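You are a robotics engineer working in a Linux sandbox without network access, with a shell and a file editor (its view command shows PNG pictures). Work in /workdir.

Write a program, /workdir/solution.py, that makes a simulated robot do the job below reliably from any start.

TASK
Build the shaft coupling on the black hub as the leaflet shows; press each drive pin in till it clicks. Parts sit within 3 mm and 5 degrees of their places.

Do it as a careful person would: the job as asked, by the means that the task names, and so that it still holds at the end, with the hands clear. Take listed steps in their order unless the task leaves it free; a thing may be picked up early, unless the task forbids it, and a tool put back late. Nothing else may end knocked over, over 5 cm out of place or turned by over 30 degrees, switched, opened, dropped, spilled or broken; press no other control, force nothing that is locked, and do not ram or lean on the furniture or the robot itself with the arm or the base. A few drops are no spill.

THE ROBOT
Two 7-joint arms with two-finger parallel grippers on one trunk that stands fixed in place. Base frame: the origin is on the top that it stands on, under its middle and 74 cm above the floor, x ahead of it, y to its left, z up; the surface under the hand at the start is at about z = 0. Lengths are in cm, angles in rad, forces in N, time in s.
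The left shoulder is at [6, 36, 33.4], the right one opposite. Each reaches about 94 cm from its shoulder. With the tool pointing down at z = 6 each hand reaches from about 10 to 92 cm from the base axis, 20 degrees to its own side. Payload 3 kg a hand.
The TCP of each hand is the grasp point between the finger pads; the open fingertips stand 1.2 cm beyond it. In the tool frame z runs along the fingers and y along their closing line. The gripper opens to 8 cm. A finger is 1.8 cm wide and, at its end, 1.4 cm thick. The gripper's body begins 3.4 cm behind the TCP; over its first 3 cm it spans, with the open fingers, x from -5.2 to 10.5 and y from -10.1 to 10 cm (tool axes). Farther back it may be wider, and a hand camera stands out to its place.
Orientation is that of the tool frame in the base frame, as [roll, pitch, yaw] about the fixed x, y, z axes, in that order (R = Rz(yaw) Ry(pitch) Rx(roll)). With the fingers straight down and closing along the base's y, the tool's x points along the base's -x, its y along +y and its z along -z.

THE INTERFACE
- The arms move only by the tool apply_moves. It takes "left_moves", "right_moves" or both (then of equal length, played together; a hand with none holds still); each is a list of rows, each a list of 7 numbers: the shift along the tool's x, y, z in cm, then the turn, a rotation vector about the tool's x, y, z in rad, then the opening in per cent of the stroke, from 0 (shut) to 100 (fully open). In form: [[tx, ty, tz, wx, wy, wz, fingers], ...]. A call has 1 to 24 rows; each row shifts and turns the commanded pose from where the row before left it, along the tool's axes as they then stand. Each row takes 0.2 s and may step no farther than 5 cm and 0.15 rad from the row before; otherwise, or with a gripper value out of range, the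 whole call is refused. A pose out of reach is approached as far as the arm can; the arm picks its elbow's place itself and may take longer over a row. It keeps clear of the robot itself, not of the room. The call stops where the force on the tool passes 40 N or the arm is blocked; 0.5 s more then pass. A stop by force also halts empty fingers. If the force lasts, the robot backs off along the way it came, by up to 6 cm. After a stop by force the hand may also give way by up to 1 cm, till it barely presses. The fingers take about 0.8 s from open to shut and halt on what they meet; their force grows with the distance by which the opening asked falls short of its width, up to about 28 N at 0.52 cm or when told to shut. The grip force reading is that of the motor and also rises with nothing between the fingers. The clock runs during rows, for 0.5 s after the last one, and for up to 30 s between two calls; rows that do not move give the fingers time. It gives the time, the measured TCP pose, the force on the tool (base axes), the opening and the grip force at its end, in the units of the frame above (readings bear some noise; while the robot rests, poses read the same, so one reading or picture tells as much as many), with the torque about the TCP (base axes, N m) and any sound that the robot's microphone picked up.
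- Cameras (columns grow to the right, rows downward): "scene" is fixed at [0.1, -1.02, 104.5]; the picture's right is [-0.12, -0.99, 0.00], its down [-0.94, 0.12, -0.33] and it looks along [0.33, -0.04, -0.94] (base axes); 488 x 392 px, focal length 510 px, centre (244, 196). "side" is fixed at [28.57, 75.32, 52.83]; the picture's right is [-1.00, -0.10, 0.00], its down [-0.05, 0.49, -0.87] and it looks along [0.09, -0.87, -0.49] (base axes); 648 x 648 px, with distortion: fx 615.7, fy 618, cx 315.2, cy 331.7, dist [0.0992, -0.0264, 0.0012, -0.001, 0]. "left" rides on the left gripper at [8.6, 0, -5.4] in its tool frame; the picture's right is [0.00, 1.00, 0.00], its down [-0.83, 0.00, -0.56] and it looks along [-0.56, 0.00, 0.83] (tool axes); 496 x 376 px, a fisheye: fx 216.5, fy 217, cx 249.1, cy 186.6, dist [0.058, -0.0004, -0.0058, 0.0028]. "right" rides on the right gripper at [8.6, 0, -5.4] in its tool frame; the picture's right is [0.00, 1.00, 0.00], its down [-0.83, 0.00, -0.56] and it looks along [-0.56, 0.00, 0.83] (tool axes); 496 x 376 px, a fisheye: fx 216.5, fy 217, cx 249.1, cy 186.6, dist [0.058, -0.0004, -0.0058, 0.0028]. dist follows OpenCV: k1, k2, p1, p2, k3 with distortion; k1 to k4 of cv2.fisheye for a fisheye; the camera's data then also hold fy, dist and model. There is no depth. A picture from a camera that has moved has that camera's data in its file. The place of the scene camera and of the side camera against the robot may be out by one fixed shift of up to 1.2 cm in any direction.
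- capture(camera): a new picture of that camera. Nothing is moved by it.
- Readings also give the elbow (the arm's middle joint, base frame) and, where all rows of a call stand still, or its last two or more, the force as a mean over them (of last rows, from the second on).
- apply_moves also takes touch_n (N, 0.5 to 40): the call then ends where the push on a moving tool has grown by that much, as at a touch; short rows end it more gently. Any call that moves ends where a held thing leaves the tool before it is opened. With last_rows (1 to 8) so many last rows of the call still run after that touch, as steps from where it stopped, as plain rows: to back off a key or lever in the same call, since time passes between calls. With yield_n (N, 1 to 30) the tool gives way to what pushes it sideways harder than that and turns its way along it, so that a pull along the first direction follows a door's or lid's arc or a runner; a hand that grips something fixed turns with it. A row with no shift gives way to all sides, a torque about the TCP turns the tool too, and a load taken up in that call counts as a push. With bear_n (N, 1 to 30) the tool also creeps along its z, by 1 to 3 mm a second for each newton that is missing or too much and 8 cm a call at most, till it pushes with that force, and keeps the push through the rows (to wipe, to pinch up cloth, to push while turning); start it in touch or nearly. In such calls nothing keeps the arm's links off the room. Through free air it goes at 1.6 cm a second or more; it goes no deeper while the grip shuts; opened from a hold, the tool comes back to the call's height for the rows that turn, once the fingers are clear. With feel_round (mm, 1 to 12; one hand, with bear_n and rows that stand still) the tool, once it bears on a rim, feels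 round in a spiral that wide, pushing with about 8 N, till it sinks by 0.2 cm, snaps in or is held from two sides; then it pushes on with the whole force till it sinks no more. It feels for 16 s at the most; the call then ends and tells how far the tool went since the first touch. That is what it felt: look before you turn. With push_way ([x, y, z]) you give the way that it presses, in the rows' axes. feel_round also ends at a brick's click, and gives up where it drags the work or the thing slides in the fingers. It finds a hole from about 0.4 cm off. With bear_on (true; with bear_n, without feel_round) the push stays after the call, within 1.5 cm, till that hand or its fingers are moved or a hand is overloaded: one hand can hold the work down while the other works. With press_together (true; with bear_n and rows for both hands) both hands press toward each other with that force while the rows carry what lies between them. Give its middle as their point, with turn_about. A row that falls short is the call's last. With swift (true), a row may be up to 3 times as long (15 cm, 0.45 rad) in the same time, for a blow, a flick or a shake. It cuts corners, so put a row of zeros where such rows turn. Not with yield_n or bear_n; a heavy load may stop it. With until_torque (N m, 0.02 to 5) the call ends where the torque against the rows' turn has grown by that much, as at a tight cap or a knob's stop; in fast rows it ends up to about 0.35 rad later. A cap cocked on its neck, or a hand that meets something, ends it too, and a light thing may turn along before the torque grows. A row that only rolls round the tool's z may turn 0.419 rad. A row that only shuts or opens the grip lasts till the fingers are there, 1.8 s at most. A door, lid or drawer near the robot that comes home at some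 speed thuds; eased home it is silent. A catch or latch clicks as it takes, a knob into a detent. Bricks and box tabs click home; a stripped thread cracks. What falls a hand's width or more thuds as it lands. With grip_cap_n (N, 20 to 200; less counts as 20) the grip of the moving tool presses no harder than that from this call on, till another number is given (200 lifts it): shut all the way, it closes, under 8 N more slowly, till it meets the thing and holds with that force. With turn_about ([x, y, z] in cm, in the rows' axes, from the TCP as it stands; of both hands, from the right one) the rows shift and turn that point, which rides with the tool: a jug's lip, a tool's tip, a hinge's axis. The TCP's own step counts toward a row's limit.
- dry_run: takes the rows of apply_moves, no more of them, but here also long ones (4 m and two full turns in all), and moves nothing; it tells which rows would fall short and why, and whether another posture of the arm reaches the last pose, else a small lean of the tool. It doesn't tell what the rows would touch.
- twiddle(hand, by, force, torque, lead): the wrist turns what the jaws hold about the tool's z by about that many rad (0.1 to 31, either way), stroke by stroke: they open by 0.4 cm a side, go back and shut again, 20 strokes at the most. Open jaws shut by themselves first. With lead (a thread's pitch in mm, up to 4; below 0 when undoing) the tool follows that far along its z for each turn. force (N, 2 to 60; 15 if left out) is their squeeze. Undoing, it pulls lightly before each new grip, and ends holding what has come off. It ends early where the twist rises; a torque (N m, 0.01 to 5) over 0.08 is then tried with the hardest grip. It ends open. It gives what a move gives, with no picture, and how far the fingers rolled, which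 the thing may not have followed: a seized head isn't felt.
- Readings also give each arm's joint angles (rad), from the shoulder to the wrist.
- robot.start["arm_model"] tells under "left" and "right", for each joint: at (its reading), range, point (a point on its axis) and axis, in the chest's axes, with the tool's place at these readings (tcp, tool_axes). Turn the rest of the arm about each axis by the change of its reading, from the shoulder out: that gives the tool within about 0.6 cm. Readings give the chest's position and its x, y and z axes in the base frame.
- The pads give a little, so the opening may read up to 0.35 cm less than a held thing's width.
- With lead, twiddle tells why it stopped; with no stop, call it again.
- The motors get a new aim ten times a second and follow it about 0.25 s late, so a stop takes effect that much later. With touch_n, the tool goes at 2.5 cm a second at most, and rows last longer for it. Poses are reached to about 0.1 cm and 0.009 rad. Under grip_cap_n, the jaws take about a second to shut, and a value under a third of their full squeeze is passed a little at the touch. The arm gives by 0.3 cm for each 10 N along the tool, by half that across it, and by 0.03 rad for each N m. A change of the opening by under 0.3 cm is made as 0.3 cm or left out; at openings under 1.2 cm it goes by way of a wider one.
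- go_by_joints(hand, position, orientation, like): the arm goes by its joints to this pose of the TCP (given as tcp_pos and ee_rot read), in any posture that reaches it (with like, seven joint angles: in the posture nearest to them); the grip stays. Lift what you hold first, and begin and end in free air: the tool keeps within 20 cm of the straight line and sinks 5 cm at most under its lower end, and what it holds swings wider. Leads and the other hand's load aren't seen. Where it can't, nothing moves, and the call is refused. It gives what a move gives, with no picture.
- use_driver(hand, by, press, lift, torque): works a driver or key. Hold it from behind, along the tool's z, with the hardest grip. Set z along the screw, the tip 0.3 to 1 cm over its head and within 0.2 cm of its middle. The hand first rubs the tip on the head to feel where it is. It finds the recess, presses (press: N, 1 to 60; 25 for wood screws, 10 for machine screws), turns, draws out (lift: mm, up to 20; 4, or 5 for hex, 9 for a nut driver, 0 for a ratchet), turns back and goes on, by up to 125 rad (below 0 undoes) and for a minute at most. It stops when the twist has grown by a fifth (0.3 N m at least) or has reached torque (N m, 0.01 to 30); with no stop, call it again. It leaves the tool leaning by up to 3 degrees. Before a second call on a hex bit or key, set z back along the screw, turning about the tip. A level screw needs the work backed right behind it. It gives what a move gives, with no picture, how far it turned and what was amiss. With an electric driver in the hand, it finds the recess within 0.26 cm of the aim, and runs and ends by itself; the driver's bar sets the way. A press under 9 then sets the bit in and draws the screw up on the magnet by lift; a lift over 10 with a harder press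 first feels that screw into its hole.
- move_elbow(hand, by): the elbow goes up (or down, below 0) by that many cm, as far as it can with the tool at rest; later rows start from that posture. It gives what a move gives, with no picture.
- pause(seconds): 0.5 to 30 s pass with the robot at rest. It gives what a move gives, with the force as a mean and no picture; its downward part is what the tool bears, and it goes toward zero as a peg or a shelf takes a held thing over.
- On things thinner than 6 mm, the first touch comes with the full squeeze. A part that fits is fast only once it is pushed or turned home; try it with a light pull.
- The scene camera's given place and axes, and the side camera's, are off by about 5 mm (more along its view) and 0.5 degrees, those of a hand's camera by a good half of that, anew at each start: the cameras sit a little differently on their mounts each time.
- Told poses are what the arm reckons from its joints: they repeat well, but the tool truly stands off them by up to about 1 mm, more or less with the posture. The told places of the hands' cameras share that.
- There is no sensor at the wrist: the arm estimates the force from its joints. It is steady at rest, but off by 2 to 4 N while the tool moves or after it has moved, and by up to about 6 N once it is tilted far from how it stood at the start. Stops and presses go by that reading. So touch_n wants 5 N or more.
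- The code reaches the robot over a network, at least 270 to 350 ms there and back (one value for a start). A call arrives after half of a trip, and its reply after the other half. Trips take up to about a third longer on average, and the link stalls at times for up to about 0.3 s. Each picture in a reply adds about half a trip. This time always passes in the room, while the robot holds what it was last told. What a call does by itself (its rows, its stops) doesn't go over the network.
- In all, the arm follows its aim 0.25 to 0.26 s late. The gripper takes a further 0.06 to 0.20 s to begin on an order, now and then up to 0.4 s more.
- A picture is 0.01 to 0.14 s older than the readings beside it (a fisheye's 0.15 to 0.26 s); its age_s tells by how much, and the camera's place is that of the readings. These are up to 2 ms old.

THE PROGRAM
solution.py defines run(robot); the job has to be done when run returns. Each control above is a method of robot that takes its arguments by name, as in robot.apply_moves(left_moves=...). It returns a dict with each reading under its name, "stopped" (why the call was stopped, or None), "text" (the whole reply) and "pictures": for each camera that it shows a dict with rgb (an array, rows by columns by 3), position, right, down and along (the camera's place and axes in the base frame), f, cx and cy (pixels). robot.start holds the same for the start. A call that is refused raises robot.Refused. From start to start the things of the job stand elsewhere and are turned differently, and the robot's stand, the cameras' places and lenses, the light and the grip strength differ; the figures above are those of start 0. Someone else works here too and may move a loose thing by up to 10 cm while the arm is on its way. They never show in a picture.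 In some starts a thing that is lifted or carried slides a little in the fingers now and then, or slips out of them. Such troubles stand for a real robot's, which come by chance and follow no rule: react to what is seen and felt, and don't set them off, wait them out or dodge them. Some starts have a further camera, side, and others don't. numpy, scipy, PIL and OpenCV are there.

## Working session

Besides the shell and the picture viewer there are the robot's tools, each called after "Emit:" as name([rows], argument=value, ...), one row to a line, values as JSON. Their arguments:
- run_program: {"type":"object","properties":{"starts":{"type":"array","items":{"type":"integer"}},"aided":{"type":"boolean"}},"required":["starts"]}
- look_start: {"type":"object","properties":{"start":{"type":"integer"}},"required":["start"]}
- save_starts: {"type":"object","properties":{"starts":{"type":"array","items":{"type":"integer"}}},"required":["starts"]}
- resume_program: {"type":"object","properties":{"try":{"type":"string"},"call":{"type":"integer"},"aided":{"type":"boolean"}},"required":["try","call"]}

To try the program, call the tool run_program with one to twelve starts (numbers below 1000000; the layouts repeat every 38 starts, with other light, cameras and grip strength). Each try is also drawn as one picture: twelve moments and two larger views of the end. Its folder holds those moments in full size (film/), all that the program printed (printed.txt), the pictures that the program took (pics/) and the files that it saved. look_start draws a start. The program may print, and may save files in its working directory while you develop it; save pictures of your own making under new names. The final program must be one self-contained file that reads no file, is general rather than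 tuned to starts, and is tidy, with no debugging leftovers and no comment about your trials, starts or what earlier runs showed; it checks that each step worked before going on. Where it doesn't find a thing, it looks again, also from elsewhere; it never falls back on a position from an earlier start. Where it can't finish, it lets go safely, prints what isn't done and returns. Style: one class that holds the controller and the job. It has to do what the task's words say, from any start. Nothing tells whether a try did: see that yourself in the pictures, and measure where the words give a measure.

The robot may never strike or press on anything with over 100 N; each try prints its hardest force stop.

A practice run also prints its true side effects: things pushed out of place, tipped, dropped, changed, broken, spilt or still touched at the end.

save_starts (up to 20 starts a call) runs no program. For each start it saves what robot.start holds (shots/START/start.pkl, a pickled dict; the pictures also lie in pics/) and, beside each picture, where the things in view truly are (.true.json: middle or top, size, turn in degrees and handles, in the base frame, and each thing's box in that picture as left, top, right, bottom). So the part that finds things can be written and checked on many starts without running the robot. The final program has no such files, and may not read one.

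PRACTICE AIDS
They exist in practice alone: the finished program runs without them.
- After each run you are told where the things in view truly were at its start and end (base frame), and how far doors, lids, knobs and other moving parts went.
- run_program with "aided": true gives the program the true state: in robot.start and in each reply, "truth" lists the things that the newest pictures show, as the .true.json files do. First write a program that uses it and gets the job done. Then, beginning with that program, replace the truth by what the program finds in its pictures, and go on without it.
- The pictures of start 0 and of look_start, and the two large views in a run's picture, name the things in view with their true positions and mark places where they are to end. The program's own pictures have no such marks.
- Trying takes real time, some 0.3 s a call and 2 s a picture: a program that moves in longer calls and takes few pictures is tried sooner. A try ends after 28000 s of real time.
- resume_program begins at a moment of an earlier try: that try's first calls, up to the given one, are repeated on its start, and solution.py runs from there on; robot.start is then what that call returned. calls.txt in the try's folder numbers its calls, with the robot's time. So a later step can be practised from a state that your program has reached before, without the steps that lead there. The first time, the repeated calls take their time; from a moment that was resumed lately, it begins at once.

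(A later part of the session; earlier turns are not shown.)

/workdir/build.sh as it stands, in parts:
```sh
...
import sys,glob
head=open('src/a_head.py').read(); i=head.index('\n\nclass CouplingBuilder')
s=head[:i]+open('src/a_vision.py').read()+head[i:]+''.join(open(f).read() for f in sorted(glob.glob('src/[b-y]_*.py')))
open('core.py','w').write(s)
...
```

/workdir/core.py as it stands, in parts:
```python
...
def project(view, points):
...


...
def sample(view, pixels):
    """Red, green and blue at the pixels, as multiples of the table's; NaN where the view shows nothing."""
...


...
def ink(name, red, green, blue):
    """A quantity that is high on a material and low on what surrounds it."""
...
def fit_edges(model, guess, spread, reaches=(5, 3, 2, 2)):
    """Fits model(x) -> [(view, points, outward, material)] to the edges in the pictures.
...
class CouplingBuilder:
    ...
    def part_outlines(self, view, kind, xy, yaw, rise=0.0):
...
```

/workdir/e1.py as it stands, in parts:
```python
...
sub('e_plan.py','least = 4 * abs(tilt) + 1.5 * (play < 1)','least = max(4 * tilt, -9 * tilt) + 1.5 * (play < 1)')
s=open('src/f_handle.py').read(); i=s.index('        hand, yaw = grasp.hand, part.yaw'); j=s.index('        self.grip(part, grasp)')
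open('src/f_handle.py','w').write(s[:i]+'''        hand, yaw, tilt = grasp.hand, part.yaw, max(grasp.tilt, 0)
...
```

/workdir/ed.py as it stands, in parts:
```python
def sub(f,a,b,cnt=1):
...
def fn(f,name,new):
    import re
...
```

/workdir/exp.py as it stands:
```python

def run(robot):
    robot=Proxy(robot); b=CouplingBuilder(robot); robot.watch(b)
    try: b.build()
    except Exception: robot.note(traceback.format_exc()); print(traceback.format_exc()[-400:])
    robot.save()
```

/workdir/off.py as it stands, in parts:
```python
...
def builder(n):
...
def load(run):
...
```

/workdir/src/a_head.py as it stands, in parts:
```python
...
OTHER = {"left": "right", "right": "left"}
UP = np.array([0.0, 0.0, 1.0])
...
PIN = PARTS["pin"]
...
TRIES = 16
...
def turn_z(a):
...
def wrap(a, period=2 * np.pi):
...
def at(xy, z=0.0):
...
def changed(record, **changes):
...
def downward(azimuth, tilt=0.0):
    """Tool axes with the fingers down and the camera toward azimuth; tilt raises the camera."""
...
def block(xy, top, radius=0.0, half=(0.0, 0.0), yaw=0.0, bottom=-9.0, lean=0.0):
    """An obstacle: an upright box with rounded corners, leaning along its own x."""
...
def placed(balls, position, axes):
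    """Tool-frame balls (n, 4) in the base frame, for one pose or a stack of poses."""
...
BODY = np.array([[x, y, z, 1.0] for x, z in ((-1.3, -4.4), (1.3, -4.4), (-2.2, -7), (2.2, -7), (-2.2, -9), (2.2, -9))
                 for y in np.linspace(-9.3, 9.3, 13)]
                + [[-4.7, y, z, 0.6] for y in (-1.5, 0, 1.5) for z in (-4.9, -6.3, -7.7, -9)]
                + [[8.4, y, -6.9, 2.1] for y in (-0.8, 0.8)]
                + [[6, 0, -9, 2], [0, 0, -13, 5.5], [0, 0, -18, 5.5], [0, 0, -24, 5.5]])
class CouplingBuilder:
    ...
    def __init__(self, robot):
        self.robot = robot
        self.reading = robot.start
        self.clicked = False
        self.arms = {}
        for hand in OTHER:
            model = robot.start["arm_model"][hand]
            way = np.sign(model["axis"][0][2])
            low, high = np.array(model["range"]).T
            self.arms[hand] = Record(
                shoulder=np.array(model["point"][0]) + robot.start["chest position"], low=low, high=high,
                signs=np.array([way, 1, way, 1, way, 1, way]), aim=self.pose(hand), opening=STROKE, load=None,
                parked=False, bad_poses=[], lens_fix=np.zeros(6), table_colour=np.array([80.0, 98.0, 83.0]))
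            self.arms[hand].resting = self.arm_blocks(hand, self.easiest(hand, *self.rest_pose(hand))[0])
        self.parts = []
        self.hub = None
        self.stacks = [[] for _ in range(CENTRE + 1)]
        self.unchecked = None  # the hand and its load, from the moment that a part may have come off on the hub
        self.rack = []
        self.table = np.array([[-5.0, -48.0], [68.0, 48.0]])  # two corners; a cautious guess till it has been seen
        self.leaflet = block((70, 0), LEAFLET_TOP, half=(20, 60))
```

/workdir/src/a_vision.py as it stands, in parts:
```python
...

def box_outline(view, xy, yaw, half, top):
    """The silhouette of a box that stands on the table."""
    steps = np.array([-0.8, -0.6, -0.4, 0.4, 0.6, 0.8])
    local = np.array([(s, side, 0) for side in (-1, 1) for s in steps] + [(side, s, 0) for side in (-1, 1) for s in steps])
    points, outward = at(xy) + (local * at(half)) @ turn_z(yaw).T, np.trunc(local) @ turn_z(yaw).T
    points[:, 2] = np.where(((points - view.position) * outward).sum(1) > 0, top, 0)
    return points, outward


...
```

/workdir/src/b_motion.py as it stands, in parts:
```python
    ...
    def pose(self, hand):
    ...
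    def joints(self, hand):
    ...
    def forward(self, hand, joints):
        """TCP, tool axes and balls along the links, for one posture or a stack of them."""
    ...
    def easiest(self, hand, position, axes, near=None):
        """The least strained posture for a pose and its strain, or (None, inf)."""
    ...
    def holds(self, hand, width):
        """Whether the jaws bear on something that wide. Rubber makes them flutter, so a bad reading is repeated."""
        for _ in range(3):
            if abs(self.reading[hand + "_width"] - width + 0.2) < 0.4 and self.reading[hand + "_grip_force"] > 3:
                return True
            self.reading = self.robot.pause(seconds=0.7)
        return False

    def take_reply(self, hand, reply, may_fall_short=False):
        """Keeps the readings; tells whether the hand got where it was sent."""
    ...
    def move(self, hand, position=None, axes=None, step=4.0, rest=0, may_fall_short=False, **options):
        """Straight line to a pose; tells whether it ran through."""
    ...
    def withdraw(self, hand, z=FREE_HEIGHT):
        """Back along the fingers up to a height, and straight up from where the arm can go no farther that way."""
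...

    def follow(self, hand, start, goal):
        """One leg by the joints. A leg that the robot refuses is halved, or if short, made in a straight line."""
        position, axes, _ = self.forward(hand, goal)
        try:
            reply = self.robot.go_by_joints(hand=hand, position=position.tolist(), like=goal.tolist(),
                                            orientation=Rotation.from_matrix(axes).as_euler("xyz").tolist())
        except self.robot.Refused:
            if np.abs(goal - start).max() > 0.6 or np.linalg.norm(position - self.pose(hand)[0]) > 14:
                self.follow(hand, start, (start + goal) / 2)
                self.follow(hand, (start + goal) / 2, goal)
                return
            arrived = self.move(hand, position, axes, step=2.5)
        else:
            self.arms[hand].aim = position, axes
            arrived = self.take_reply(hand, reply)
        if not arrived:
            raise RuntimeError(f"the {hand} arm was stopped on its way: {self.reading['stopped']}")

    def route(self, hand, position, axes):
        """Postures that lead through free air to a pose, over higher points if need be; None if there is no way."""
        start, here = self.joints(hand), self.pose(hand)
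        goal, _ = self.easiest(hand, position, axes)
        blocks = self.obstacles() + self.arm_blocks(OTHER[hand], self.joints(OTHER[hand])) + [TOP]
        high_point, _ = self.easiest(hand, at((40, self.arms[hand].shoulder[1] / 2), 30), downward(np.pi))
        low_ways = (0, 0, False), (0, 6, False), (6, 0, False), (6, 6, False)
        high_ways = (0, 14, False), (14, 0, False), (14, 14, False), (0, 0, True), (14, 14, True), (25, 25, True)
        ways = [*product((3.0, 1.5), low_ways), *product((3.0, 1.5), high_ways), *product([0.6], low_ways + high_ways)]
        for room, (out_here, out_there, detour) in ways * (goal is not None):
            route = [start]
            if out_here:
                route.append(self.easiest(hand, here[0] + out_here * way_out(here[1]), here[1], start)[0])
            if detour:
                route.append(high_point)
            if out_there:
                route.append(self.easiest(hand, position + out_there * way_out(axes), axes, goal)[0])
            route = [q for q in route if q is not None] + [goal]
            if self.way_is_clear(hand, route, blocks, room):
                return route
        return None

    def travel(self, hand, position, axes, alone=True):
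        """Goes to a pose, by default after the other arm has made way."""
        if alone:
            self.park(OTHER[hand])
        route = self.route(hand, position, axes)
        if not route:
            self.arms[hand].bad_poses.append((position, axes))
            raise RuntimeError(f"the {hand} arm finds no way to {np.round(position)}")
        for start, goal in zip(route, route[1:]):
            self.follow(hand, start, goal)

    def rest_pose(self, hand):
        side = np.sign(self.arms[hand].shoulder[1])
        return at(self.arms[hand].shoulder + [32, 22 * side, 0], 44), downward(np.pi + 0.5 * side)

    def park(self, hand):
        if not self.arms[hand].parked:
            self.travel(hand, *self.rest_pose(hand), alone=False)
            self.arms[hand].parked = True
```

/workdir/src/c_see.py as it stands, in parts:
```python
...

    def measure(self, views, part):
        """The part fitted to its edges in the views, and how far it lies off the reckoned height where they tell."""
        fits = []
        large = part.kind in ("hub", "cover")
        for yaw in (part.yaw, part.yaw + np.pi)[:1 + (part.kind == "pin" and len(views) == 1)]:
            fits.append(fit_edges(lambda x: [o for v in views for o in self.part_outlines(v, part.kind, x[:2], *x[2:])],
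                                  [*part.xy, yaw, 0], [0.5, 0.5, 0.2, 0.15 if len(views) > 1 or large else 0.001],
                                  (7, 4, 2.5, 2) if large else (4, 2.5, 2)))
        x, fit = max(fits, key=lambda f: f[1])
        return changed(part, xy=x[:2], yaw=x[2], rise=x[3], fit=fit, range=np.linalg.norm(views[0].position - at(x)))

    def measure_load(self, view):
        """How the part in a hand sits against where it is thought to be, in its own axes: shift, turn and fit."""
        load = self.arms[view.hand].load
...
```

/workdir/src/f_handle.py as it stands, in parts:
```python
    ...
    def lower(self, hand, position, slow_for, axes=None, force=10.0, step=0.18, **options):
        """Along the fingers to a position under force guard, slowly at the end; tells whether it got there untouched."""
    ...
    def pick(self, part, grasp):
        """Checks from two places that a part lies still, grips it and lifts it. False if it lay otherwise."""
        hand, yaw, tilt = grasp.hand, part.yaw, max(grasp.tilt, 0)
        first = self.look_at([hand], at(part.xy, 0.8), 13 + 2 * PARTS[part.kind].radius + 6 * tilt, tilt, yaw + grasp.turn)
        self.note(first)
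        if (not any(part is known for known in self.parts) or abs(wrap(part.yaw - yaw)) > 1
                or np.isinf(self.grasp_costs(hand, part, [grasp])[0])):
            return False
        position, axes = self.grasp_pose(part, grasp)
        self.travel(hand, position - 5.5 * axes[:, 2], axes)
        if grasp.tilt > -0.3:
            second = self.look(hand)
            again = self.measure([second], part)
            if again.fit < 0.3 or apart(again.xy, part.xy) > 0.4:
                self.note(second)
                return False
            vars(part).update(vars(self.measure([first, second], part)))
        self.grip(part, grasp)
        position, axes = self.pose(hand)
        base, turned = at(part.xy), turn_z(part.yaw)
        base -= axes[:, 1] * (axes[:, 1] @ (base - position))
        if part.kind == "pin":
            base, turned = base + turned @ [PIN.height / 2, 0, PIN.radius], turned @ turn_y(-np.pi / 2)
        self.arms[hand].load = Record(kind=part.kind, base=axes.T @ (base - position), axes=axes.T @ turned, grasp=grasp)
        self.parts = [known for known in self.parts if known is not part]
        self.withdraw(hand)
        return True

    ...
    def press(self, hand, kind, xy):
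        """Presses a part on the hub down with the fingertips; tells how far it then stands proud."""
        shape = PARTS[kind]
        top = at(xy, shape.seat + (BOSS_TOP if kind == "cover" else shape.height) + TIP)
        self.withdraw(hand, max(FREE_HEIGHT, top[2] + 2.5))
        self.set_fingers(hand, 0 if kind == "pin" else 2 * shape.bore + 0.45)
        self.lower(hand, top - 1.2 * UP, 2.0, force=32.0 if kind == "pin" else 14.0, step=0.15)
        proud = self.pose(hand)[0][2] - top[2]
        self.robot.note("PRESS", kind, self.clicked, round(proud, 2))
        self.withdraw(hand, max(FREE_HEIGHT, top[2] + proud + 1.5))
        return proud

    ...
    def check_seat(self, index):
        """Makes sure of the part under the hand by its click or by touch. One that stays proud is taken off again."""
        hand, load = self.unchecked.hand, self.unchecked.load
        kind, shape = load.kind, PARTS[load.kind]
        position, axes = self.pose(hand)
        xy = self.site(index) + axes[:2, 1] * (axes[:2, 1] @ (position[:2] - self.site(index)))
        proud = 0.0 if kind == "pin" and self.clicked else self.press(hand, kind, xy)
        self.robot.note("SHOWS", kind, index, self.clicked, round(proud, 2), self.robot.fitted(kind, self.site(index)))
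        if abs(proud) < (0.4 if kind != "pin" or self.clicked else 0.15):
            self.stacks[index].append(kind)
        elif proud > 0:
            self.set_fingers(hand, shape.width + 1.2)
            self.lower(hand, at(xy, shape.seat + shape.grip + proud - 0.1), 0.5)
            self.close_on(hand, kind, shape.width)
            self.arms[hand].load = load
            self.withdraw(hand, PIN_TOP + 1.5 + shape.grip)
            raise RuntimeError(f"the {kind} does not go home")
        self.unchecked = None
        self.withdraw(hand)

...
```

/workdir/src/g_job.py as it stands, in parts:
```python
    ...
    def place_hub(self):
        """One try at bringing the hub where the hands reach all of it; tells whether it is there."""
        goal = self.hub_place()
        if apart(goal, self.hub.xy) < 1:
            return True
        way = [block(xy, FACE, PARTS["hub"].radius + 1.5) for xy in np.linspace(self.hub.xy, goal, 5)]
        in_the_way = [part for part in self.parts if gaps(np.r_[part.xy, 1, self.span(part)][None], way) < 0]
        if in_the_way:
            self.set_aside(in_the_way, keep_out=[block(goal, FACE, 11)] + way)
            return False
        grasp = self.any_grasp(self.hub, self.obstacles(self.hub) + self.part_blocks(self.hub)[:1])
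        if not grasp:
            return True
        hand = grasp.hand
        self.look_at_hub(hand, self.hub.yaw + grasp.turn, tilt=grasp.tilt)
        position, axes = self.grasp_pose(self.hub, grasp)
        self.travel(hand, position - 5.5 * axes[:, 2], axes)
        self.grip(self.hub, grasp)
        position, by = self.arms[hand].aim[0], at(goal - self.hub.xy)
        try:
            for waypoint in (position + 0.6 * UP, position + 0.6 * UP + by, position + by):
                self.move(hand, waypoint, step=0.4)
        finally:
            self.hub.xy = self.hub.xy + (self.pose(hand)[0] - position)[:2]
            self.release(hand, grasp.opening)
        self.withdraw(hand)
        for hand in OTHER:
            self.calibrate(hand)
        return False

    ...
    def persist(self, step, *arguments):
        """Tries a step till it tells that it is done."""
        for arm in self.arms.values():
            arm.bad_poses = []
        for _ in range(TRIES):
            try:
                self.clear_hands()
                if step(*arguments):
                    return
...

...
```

View /workdir/v/a.png

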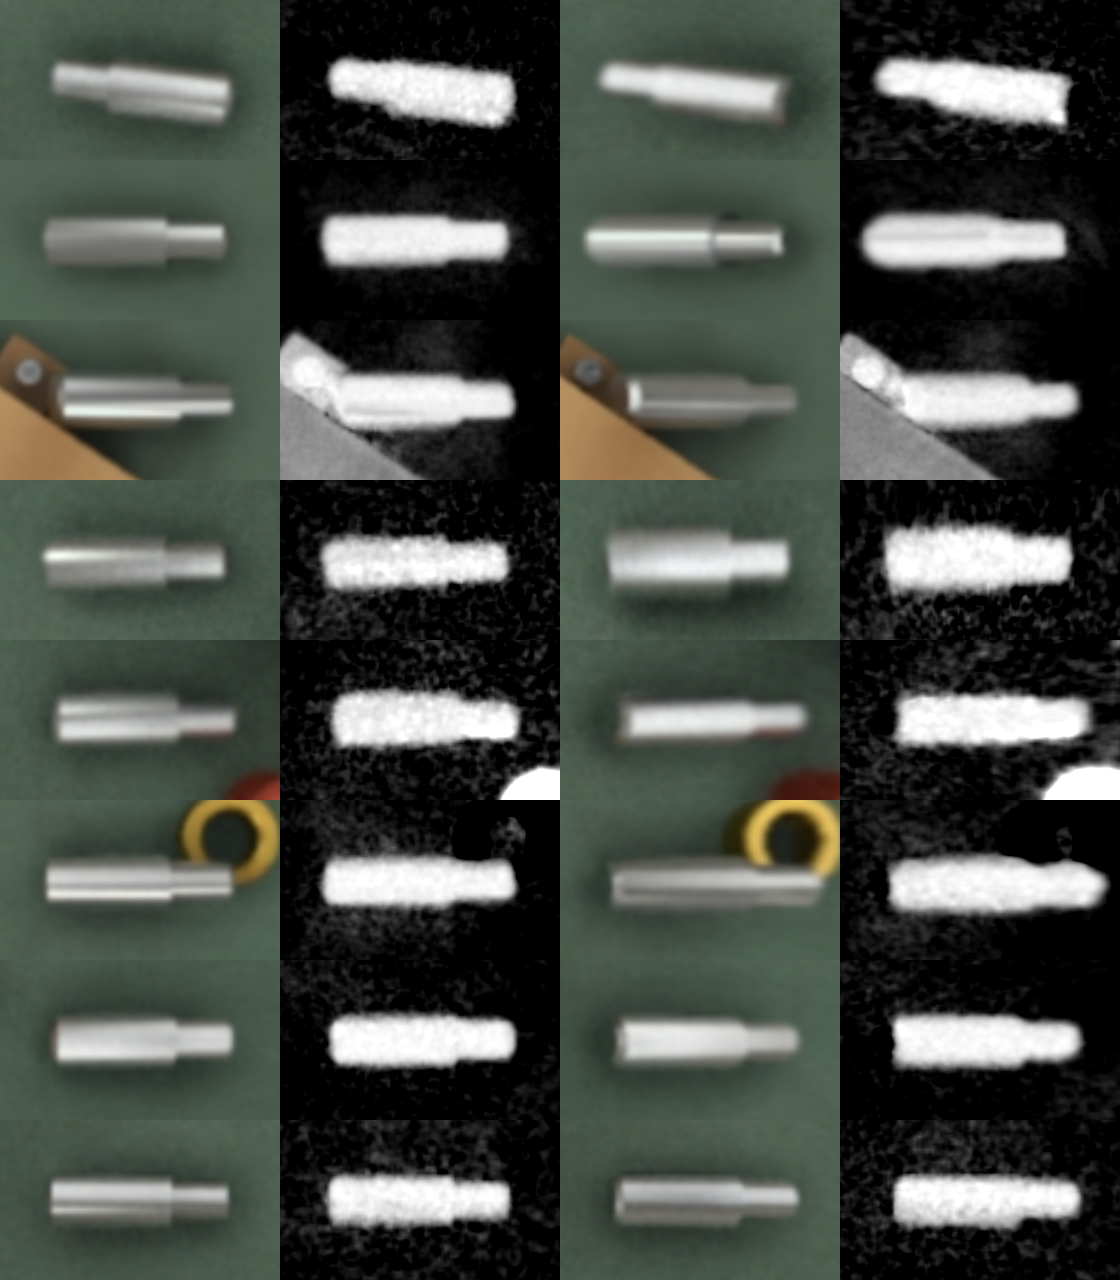

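```bash
cd /workdir; cat > t.py <<'E'
from off import *
D=pickle.load(open('/tmp/pins.pkl','rb')); b=builder(0)
def taper(view,xy,yaw):
    along,across=np.meshgrid(np.linspace(1.0,1.8,9),np.linspace(-0.95,0.95,20))
    ends=[at(xy,PIN.radius)+np.stack([s*along,across,0*along],-1)@turn_z(yaw).T for s in (-1,1)]
    thick,thin=(np.nan_to_num(ink('grey',*sample(view,project(view,e)))).mean() for e in ends)
    return 1.9*(thick-thin)
R=[]
for run,n,p,v1,v2 in D:
    out=[]
    for vs in ([v1],[v2]):
        for y in (p.yaw,p.yaw+np.pi):
            x,f=fit_edges(lambda x:[o for v in vs for o in b.part_outlines(v,'pin',x[:2],*x[2:])],[*p.xy,y,0],[.5,.5,.2,.001],(4,2.5,2))
            out.append(taper(vs[0],x[:2],x[2]))
    out=np.array(out)*[1,-1,1,-1]; R.append(out)
    if out.min()<0.22: print(run,n,out.round(2))
print(np.percentile(R,[5,25,50,75,95],axis=0))
E
python3 t.py
```

```text
020_start26 64 [-0.27 -0.3  -0.15 -0.24]
020_start26 106 [0.22 0.23 0.23 0.22]
020_start26 131 [0.22 0.22 0.27 0.27]
020_start26 185 [0.18 0.17 0.24 0.23]
020_start26 225 [0.15 0.15 0.22 0.24]
020_start26 273 [0.21 0.21 0.22 0.18]
020_start26 305 [0.25 0.26 0.12 0.08]
020_start26 320 [0.25 0.25 0.27 0.18]
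020_start5 421 [ 0.31  0.29 -0.53  0.23]
020_start5 437 [0.24 0.26 0.21 0.17]
020_start5 462 [0.22 0.21 0.27 0.22]
020_start5 478 [0.27 0.25 0.02 0.02]
020_start8 223 [0.22 0.22 0.24 0.24]
020_start13 118 [0.26 0.27 0.1  0.06]
020_start13 143 [0.17 0.16 0.19 0.21]
020_start13 255 [0.3  0.31 0.2  0.24]
020_start1 97 [0.31 0.31 0.04 0.04]
020_start1 238 [0.22 0.23 0.21 0.23]
020_start1 305 [0.24 0.23 0.22 0.23]
020_start2 168 [0.26 0.25 0.02 0.02]
020_start2 173 [0.2  0.19 0.24 0.2 ]
020_start2 223 [0.26 0.26 0.03 0.13]
020_start2 238 [0.2  0.19 0.34 0.32]
020_start6 116 [0.2  0.21 0.28 0.32]
020_start6 183 [0.26 0.26 0.06 0.09]
020_start6 198 [0.3  0.32 0.2  0.22]
020_start6 238 [0.32 0.34 0.14 0.19]
020_start10 111 [0.23 0.23 0.2  0.22]
020_start10 136 [ 0.28  0.31  0.02 -0.03]
020_start14 145 [0.35 0.35 0.21 0.18]
020_start14 237 [0.32 0.3  0.14 0.2 ]
020_start27 43 [0.17 0.26 0.25 0.4 ]
020_start27 55 [0.14 0.1  0.2  0.3 ]
020_start27 67 [0.11 0.05 0.22 0.27]
020_start27 210 [0.3  0.31 0.07 0.14]
020_start27 253 [0.11 0.16 0.18 0.03]
020_start27 295 [ 0.23  0.23 -0.22 -0.03]
[[0.166 0.16  0.024 0.034]
 [0.233 0.235 0.22  0.225]
 [0.269 0.269 0.273 0.274]
 [0.303 0.3   0.319 0.326]
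 [0.346 0.341 0.369 0.386]]
```

```bash
cd /workdir; grep -c "slipped" runs/0{17,18,19,20}_start*/out.txt | grep -v ':0'; grep -h TROUBLE runs/020*/out.txt | sort | uniq -c | sort -rn | head -30; ls runs | sed 's/_start/ /' | awk '{a[$1]=a[$1]" "$2} END{for(k in a) print k, a[k]}' | sort
```

```text
runs/017_start3/out.txt:1
runs/017_start4/out.txt:2
runs/017_start6/out.txt:4
runs/018_start19/out.txt:1
runs/020_start19/out.txt:4
runs/020_start26/out.txt:3
runs/020_start28/out.txt:1
     15 TROUBLE no hand can look at [38.  0.  0.]
     14 TROUBLE no hand can get at the collar
      5 TROUBLE the pin slipped out of the right hand
      4 TROUBLE the pin does not go home
      3 TROUBLE the right hand has not got hold of the pin
      2 TROUBLE the right hand has not got hold of the collar
      2 TROUBLE the right arm finds no way to [18. 22.  7.]
      2 TROUBLE the left arm falls short of its goal
      2 TROUBLE the collar slipped out of the right hand
      2 TROUBLE the buffer does not go home
      1 TROUBLE the spacer does not go home
      1 TROUBLE the right arm falls short of its goal
      1 TROUBLE the pin slipped out of the left hand
      1 TROUBLE the pin does not find its way in
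      1 TROUBLE no hand can look at [21.  2.  4.]
003  0
004  0
005  0
006  0
007  1 2 3 4 5 6 7 8
008  0
009  0
010  10 2 3 9
011  0
012  0
013  0 3 9
014  10 17 6 7
015  6
016  6
017  0 3 4 6 7 9
018  1 10 11 13 14 18 19 2 26 27 5 8
019  28
020  1 10 13 14 19 2 26 27 28 5 6 8
```

```bash
cd /workdir; cat > p.py <<'E'
from ed import *
# pin direction
sub('a_vision.py','''def box_outline(''','''def taper(view, xy, yaw):
    """By how much a lying pin is wider at its rear than at its front."""
    along, across = np.meshgrid(np.linspace(1.0, 1.8, 9), np.linspace(-0.95, 0.95, 20))
    ends = (at(xy, PIN.radius) + np.stack([side * along, across, 0 * along], -1) @ turn_z(yaw).T for side in (-1, 1))
    rear, front = (np.nan_to_num(ink("grey", *sample(view, project(view, end)))).mean() for end in ends)
    return float(np.clip(1.9 * (rear - front), -0.3, 0.3))


def box_outline(''')
fn('c_see.py','measure','''
    def measure(self, views, part):
        """The part fitted to its edges in the views, and how far it lies off the reckoned height where they tell."""
        fits = []
        large = part.kind in ("hub", "cover")
        for yaw in (part.yaw, part.yaw + np.pi)[:1 + (part.kind == "pin")]:
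            x, fit = fit_edges(lambda x: [o for v in views for o in self.part_outlines(v, part.kind, x[:2], *x[2:])],
                               [*part.xy, yaw, 0], [0.5, 0.5, 0.2, 0.15 if len(views) > 1 or large else 0.001],
                               (7, 4, 2.5, 2) if large else (4, 2.5, 2))
            fits.append((x, fit + (taper(views[0], x[:2], x[2]) if part.kind == "pin" else 0)))
        x, fit = max(fits, key=lambda f: f[1])
        return changed(part, xy=x[:2], yaw=x[2], rise=x[3], fit=fit, range=np.linalg.norm(views[0].position - at(x)))
''')
sub('f_handle.py','''            vars(part).update(vars(self.measure([first, second], part)))
''','''            vars(part).update(vars(self.measure([first, second], part)))
            if abs(wrap(part.yaw - yaw)) > 1:
                return False
''')
sub('b_motion.py','''            if abs(self.reading[hand + "_width"] - width + 0.2) < 0.4 and self.reading[hand + "_grip_force"] > 3:
''','''            if -min(0.6, width / 4) < self.reading[hand + "_width"] - width < 0.2 and self.reading[hand + "_grip_force"] > 3:
''')
# pin press
sub('f_handle.py','''        self.lower(hand, top - 1.2 * UP, 2.0, force=32.0 if kind == "pin" else 14.0, step=0.15)
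''','''        depth, force = (2.0, 38.0) if kind == "pin" else (1.2, 14.0)
        self.lower(hand, top - depth * UP, depth + 0.8, force=force, step=0.15)
''')
sub('f_handle.py','''        if abs(proud) < (0.4 if kind != "pin" or self.clicked else 0.15):
''','''        if (self.clicked or abs(proud) < 0.15) if kind == "pin" else abs(proud) < 0.4:
''')
# routes
fn('b_motion.py','follow','''
    def follow(self, hand, start, goal):
        """One leg by the joints. A leg that the robot refuses is halved, or if short, made in a straight line."""
        position, axes, _ = self.forward(hand, goal)
        try:
            reply = self.robot.go_by_joints(hand=hand, position=position.tolist(), like=goal.tolist(),
                                            orientation=Rotation.from_matrix(axes).as_euler("xyz").tolist())
        except self.robot.Refused:
            if np.abs(goal - start).max() > 0.6 or np.linalg.norm(position - self.pose(hand)[0]) > 14:
                return self.follow(hand, start, (start + goal) / 2) and self.follow(hand, (start + goal) / 2, goal)
            return self.move(hand, position, axes, step=2.5, may_fall_short=True)
        self.arms[hand].aim = position, axes
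        return self.take_reply(hand, reply, may_fall_short=True)
''')
fn('b_motion.py','travel','''
    def travel(self, hand, position, axes, alone=True):
        """Goes to a pose, by default after the other arm has made way."""
        if alone:
            self.park(OTHER[hand])
        route = self.route(hand, position, axes)
        if not route or not all(self.follow(hand, *leg) for leg in zip(route, route[1:])):
            self.arms[hand].bad_poses.append((position, axes))
            raise RuntimeError(f"the {hand} arm does not get to {np.round(position)}")

    def open_air(self, hand):
        return at((40, self.arms[hand].shoulder[1] / 2), 30)

    def back_out(self, hand):
        """Creeps toward the open air under force guard for as long as the arm is too hemmed in to travel."""
        for _ in range(3):
            position = self.arms[hand].aim[0]
            way = self.open_air(hand) - position
            if self.arms[hand].parked or np.linalg.norm(way) < 8 or self.route(hand, *self.rest_pose(hand)):
                return
            self.move(hand, position + 8 * way / np.linalg.norm(way), step=0.5, touch_n=10.0, may_fall_short=True)
''')
sub('b_motion.py','at((40, self.arms[hand].shoulder[1] / 2), 30), downward(np.pi))','self.open_air(hand), downward(np.pi))')
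sub('g_job.py','''            self.withdraw(hand)
        for hand, arm in self.arms.items():
            if arm.load:''','''            self.withdraw(hand)
        for hand, arm in self.arms.items():
            self.back_out(hand)
            if arm.load:''')
sub('a_head.py','''self.arm_blocks(hand, self.easiest(hand, *self.rest_pose(hand))[0])''','''self.arm_blocks(hand, self.easiest(hand, *self.rest_pose(hand))[0], spare=2.0)''')
fn('a_head.py','arm_blocks','''
    def arm_blocks(self, hand, joints, spare=0.0):
        """An arm as an obstacle for the other one."""
        position, axes, links = self.forward(hand, joints)
        balls = np.concatenate([links, placed(BODY[:-6:4], position, axes), placed(BODY[-5:], position, axes)])
        return ([block(self.arms[hand].shoulder, 42, 13.5 + spare, bottom=20)]
                + [block(b, b[2] + b[3], b[3], bottom=b[2] - b[3]) for b in balls + [0, 0, 0, spare]])
''')
sub('g_job.py','''        for arm in self.arms.values():
            arm.bad_poses = []
        for _ in range(TRIES):
''','''        for attempt in range(TRIES):
            if attempt % (TRIES // 2) == 0:
                for arm in self.arms.values():
                    arm.bad_poses = []
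''')
sub('g_job.py','''            for waypoint in (position + 0.6 * UP, position + 0.6 * UP + by, position + by):
                self.move(hand, waypoint, step=0.4)
''','''            for waypoint in (position + 0.6 * UP, position + 0.6 * UP + by):
                self.move(hand, waypoint, step=0.4)
            self.move(hand, position + by, step=0.2, touch_n=10.0)
''')
E
python3 p.py; ./build.sh proxy.py exp.py; grep -n "close_on/f" runs/020*/out.txt | grep -v hand_over | awk '{for(i=1;i<=NF;i++) if($i=="w") print $(i+1)}' | awk '{printf "%.1f\n",$1}' | sort -n | uniq -c; grep -h "hand_over/close_on" runs/020*/out.txt | awk '{for(i=1;i<=NF;i++) if($i=="w") print $(i+1)}' | sort -n | uniq -c
```

```text
      1 0.9
      3 1.26
      1 1.27
      6 1.28
     20 1.29
     31 1.3
      8 1.31
      8 1.33Traceback (most recent call last):
  File "/workdir/p.py", line 86, in <module>
    fn('a_head.py','arm_blocks','''
    ~~^^^^^^^^^^^^^^^^^^^^^^^^^^^^^
        def arm_blocks(self, hand, joints, spare=0.0):
        ^^^^^^^^^^^^^^^^^^^^^^^^^^^^^^^^^^^^^^^^^^^^^^
    ...<4 lines>...
                    + [block(b, b[2] + b[3], b[3], bottom=b[2] - b[3]) for b in balls + [0, 0, 0, spare]])
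                    ^^^^^^^^^^^^^^^^^^^^^^^^^^^^^^^^^^^^^^^^^^^^^^^^^^^^^^^^^^^^^^^^^^^^^^^^^^^^^^^^^^^^^^
    ''')
    ^^^^
  File "/workdir/ed.py", line 5, in fn
    p='/workdir/src/'+f; s=open(p).read(); m=re.search(r'^( *)(@staticmethod\n *)?def '+name+r'\(',s,re.M); assert m,name
                                                                                                                   ^
AssertionError: arm_blocks
```

```bash
cd /workdir; grep -n "def arm_blocks" src/*; python3 - <<'E'
s=open('p.py').read(); i=s.index("fn('a_head.py','arm_blocks'")
exec("from ed import *\n"+s[i:].replace("fn('a_head.py'","fn('b_motion.py'"))
E
./build.sh proxy.py exp.py; grep -h "close_on/set_fingers" runs/020*/out.txt | grep -v hand_over | awk '{for(i=1;i<=NF;i++) if($i=="w") print $(i+1)}' | awk '{printf "%.1f\n",$1}' | sort -n | uniq -c; grep -h "slipped" -B3 runs/020_start{19,26,28}/out.txt | cut -c1-190
```

```text
src/b_motion.py:96:    def arm_blocks(self, hand, joints):
      2 0.0
      2 0.9
     13 1.2
     85 1.3
      1 2.1
     56 2.2
    107 2.3
     11 2.4
      2 2.5
     22 2.7
     59 2.8
      3 3.1
     20 4.4
     13 4.5
      4 4.8
      6 5.0
271 persist/fit/fetch/seat/look_at_hub/look_at/travel/follow/take_reply/holds PAUSE 2.9 0.1 0.0 17.2
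272 persist/fit/fetch/seat/look_at_hub/look_at/travel/follow/take_reply/holds PAUSE 2.9 0.2 0.0 17.5
273 persist/fit/fetch/seat/look_at_hub/look_at/travel/follow/take_reply/holds PAUSE 2.9 0.1 0.0 17.2
TROUBLE the pin slipped out of the right hand
--
285 persist/fit/fetch/set_aside/put_down/look_at/travel/follow/take_reply/holds PAUSE 2.9 0.2 0.0 17.1
286 persist/fit/fetch/set_aside/put_down/look_at/travel/follow/take_reply/holds PAUSE 2.9 0.0 0.0 17.4
287 persist/fit/fetch/set_aside/put_down/look_at/travel/follow/take_reply/holds PAUSE 2.9 0.0 0.0 17.1
TROUBLE the pin slipped out of the right hand
--
343 persist/fit/fetch/pick/withdraw/move/take_reply/holds PAUSE 5.52 0.0 0.0 16.7
344 persist/fit/fetch/pick/withdraw/move/take_reply/holds PAUSE 5.52 0.1 0.0 17.2
345 persist/fit/fetch/pick/withdraw/move/take_reply/holds PAUSE 5.52 0.0 0.0 16.6
TROUBLE the pin slipped out of the right hand
--
424 persist/fit/fetch/seat/look_at_hub/look_at/travel/follow/take_reply/holds PAUSE 1.96 0.1 0.0 17.8
425 persist/fit/fetch/seat/look_at_hub/look_at/travel/follow/take_reply/holds PAUSE 1.96 0.1 0.0 17.0
426 persist/fit/fetch/seat/look_at_hub/look_at/travel/follow/take_reply/holds PAUSE 1.96 0.1 0.0 17.3
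TROUBLE the collar slipped out of the right hand
--
90 persist/clear_hands/put_down/travel/follow/take_reply/holds PAUSE 2.89 0.1 0.0 20.2
91 persist/clear_hands/put_down/travel/follow/take_reply/holds PAUSE 2.89 0.1 0.0 20.4
92 persist/clear_hands/put_down/travel/follow/take_reply/holds PAUSE 2.89 0.2 0.0 20.9
TROUBLE the pin slipped out of the right hand
--
137 persist/fit/fetch/hand_over/travel/follow/take_reply/holds PAUSE 2.02 0.2 0.0 21.1
138 persist/fit/fetch/hand_over/travel/follow/take_reply/holds PAUSE 2.02 0.0 0.0 20.0
139 persist/fit/fetch/hand_over/travel/follow/take_reply/holds PAUSE 2.02 0.0 0.0 20.3
TROUBLE the pin slipped out of the right hand
--
455 persist/fit/fetch/seat/look_at_hub/look_at/travel/follow/take_reply/holds PAUSE 1.89 0.1 0.0 18.1
456 persist/fit/fetch/seat/look_at_hub/look_at/travel/follow/take_reply/holds PAUSE 1.89 0.1 0.0 17.8
457 persist/fit/fetch/seat/look_at_hub/look_at/travel/follow/take_reply/holds PAUSE 1.89 0.1 0.0 17.7
TROUBLE the collar slipped out of the right hand
--
103 persist/fit/fetch/pick/withdraw/move/take_reply/holds PAUSE 0.0 32.6 2.89 0.0
104 persist/fit/fetch/pick/withdraw/move/take_reply/holds PAUSE 0.0 32.0 2.89 0.0
105 persist/fit/fetch/pick/withdraw/move/take_reply/holds PAUSE 0.0 32.9 2.89 0.0
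TROUBLE the pin slipped out of the left hand
```

```bash
cd /workdir; for r in 020_start19 020_start26 017_start3 017_start4 017_start6 018_start19; do echo == $r; grep -m1 "m hub" runs/$r/out.txt; grep -v "PAUSE\|PIC\|  m " runs/$r/out.txt | grep -B3 "slipped" | sed -e 's#persist/##; s#fit/##; s#/move##; s#look_at_hub/look_at#hub#; s#travel/follow#go#; s#, #,#g; s/F \[[^]]*\]//' | cut -c1-230; done
```

```text
== 020_start19
     m hub 1 [13.99  2.57] 0.106 rise -0.35 fit 0.9 ('err', [0.09, -0.13])
268 635.4 fetch/hand_over l [41.63,-11.83,26.42]  w 2.9 0.2 
269 639.4 fetch/seat/hub/park/go l [38.11,57.98,43.97]  w 2.9 0.1 [-0.6 -0.5 -0.   2.3 -0.   1.4 -0.1] 
270 642.6 fetch/seat/hub/go r [28.53,-11.94,9.49]  w 0.0 17.5 [-0.   0.1  0.6  2.7  0.7  0.8 -2.7] stopped (right hand): the held thing left the tool; the commanded pose is now the measured one 
TROUBLE the pin slipped out of the right hand
--
282 664.8 fetch/set_aside/pick/grip/close_on/set_fingers r [42.92,19.05,1.41]  w 4.44 21.4 
283 666.5 fetch/set_aside/pick/withdraw r [42.84,19.07,10.53]  w 4.44 21.3 
284 670.2 fetch/set_aside/put_down/look_at/go r [39.48,12.87,11.7]  w 0.0 17.1 [ 0.9  0.4  0.   2.1 -0.   0.6 -0.5] heard: thud stopped (right hand): the held thing left the tool; the commanded pose is now the measured one 
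TROUBLE the pin slipped out of the right hand
--
340 793.0 fetch/pick/grip/lower r [38.56,5.56,1.4]  w 2.92 0.0 
341 794.7 fetch/pick/grip/close_on/set_fingers r [38.56,5.56,1.4]  w 1.29 22.2 
342 796.4 fetch/pick/withdraw r [38.61,5.59,10.53]  w 0.0 17.0 stopped in row 4 (right hand): the held thing left the tool; the commanded pose is now the measured one 
TROUBLE the pin slipped out of the right hand
--
421 969.7 fetch/pick/grip/close_on/set_fingers r [45.51,14.12,1.45]  w 2.3 22.5 
422 971.3 fetch/pick/withdraw r [45.52,13.99,10.56]  w 2.3 22.0 <collar [0.12 0.01 1.06] 0>
423 973.6 fetch/seat/hub/go r [35.11,13.89,12.05]  w 0.0 17.4 [ 1.   0.4  0.1  2.1 -0.   0.6  0.3] heard: thud stopped (right hand): the held thing left the tool; the commanded pose is now the measured one 
TROUBLE the collar slipped out of the right hand
== 020_start26
     m hub 1 [ 35.37 -10.6 ] 0.031 rise 0.28 fit 0.84 ('err', [-0.13, -0.3])
86 232.8 clear_hands/put_down/look_at/go r [40.2,-10.47,16.2]  w 0.94 26.3 [ 0.9 -0.  -0.2  2.6 -0.   0.6  0.6] 
87 235.6 clear_hands/put_down/look_at/go r [26.41,14.37,7.98]  w 0.94 26.4 [0.8 0.4 0.4 2.3 1.3 0.4 0.9] 
89 239.3 clear_hands/put_down/go r [28.52,10.87,21.35]  w 0.0 20.7 [0.  0.1 1.  2.4 0.9 0.6 1.3] heard: thud stopped (right hand): the held thing left the tool; the commanded pose is now the measured one 
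TROUBLE the pin slipped out of the right hand
--
134 348.8 fetch/pick/grip/close_on/set_fingers r [36.36,30.91,1.44]  w 1.27 25.9 
135 350.7 fetch/pick/withdraw r [36.38,30.9,10.58]  w 1.27 26.4 <ve pin [-0.29 -0.02  0.78] 90>
136 352.6 fetch/hand_over/go r [38.52,27.62,12.89]  w 0.0 20.7 [ 1.   0.8  0.   1.5  0.1  0.9 -2. ] heard: thud stopped (right hand): the held thing left the tool; the commanded pose is now the measured one 
TROUBLE the pin slipped out of the right hand
--
452 1053.9 fetch/pick/grip/close_on/set_fingers r [15.18,14.07,1.49]  w 2.27 25.6 
453 1055.6 fetch/pick/withdraw r [15.17,14.07,10.52]  w 2.27 26.4 <collar [ 0.13 -0.04  1.02] 0>
454 1058.0 fetch/seat/hub/go r [24.73,6.19,12.76]  w 0.0 18.4 [ 0.8  0.1  0.3  2.5 -0.1  0.5 -2. ] heard: thud stopped (right hand): the held thing left the tool; the commanded pose is now the measured one 
TROUBLE the collar slipped out of the right hand
== 017_start3
     m hub 1 [15.2   1.75] 0.225 rise 0.44 fit 0.95 ('err', [0.4, -0.15])
213 443.7 pick/withdraw l [48.89,38.99,10.5]  w 1.26 40.0 
214 445.0 hand_over/go l [48.91,39.02,16.49]  w 1.26 40.2 [-0.1 -0.   0.   2.6  0.   0.6 -2. ] 
215 446.6 hand_over/go l [53.33,26.7,17.17]  w 0.0 31.2 [ 0.   0.1  0.1  2.4  0.1  0.6 -1.7] heard: thud stopped (left hand): the held thing left the tool; the commanded pose is now the measured one 
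TROUBLE the pin slipped out of the left hand
== 017_start4
     m hub 1 [29.03  5.7 ] -0.479 rise -0.33 fit 0.83 ('err', [0.03, 0.3])
144 327.8 pick/grip/lower l [38.73,34.32,1.26]  w 2.92 0.0 
145 329.5 pick/grip/close_on/set_fingers l [38.74,34.31,1.27]  w 1.27 33.8 
146 331.3 pick/withdraw l [38.7,34.23,10.5]  w 0.0 25.6 stopped in row 4 (left hand): the held thing left the tool; the commanded pose is now the measured one 
TROUBLE the pin slipped out of the left hand
--
218 490.4 pick/grip/close_on/set_fingers r [43.75,-4.62,1.59]  w 1.27 34.0 
219 492.1 pick/withdraw r [43.72,-4.63,10.57]  w 1.27 33.6 
220 494.1 hand_over/go r [43.37,8.38,15.1]  w 0.0 26.4 [ 0.8  0.3  0.1  2.3  0.1  0.4 -0.4] heard: thud stopped (right hand): the held thing left the tool; the commanded pose is now the measured one 
TROUBLE the pin slipped out of the right hand
== 017_start6
     m hub 1 [33.09  2.46] 0.514 rise -0.21 fit 0.96 ('err', [-0.01, 0.06])
447 974.5 pick/grip/lower l [22.05,-11.13,1.92]  w 4.13 0.0 
448 975.9 pick/grip/close_on/set_fingers l [22.06,-11.13,1.93]  w 2.73 0.1 
449 977.6 pick/grip/close_on/set_fingers l [22.06,-11.12,1.94]  w 2.2 8.5 stopped in row 2 (left hand): the held thing left the tool; the commanded pose is now the measured one 
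TROUBLE the None slipped out of the left hand
--
480 1032.8 pick/grip/lower l [30.23,-24.05,1.96]  w 4.13 0.0 
481 1034.3 pick/grip/close_on/set_fingers l [30.23,-24.05,1.97]  w 2.73 0.2 
482 1036.3 pick/grip/close_on/set_fingers l [30.23,-24.05,1.94]  w 2.08 0.5 stopped in row 2 (left hand): the held thing left the tool; the commanded pose is now the measured one 
TROUBLE the None slipped out of the left hand
--
496 1067.5 set_aside/pick/grip/lower l [10.99,-6.61,1.91]  w 4.06 0.0 
497 1069.1 set_aside/pick/grip/close_on/set_fingers l [10.95,-6.62,1.91]  w 2.76 0.0 
498 1071.1 set_aside/pick/grip/close_on/set_fingers l [10.95,-6.62,1.9]  w 1.85 30.0 stopped in row 2 (left hand): the held thing left the tool; the commanded pose is now the measured one 
TROUBLE the None slipped out of the left hand
--
562 1193.3 set_aside/pick/grip/lower l [24.25,-31.05,1.94]  w 4.12 0.1 
563 1194.8 set_aside/pick/grip/close_on/set_fingers l [24.26,-31.04,1.92]  w 2.72 0.1 
564 1197.0 set_aside/pick/grip/close_on/set_fingers l [24.27,-31.05,1.9]  w 2.17 4.4 stopped in row 2 (left hand): the held thing left the tool; the commanded pose is now the measured one 
TROUBLE the None slipped out of the left hand
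== 018_start19
     m hub 1 [13.97  2.59] 0.106 rise -0.39 fit 0.89 ('err', [0.07, -0.11])
376 849.0 pick/grip/lower l [55.87,27.76,1.48]  w 3.89 0.0 hardest press of base,trunk or arm so far: 49 N 
377 850.7 pick/grip/close_on/set_fingers l [55.87,27.76,1.49]  w 2.3 22.1 hardest press of base,trunk or arm so far: 49 N 
378 852.3 pick/withdraw l [55.81,27.81,10.59]  w 0.0 17.4 hardest press of base,trunk or arm so far: 49 N stopped in row 4 (left hand): the held thing left the tool; the commanded pose is now the measured one 
TROUBLE the collar slipped out of the left hand
```

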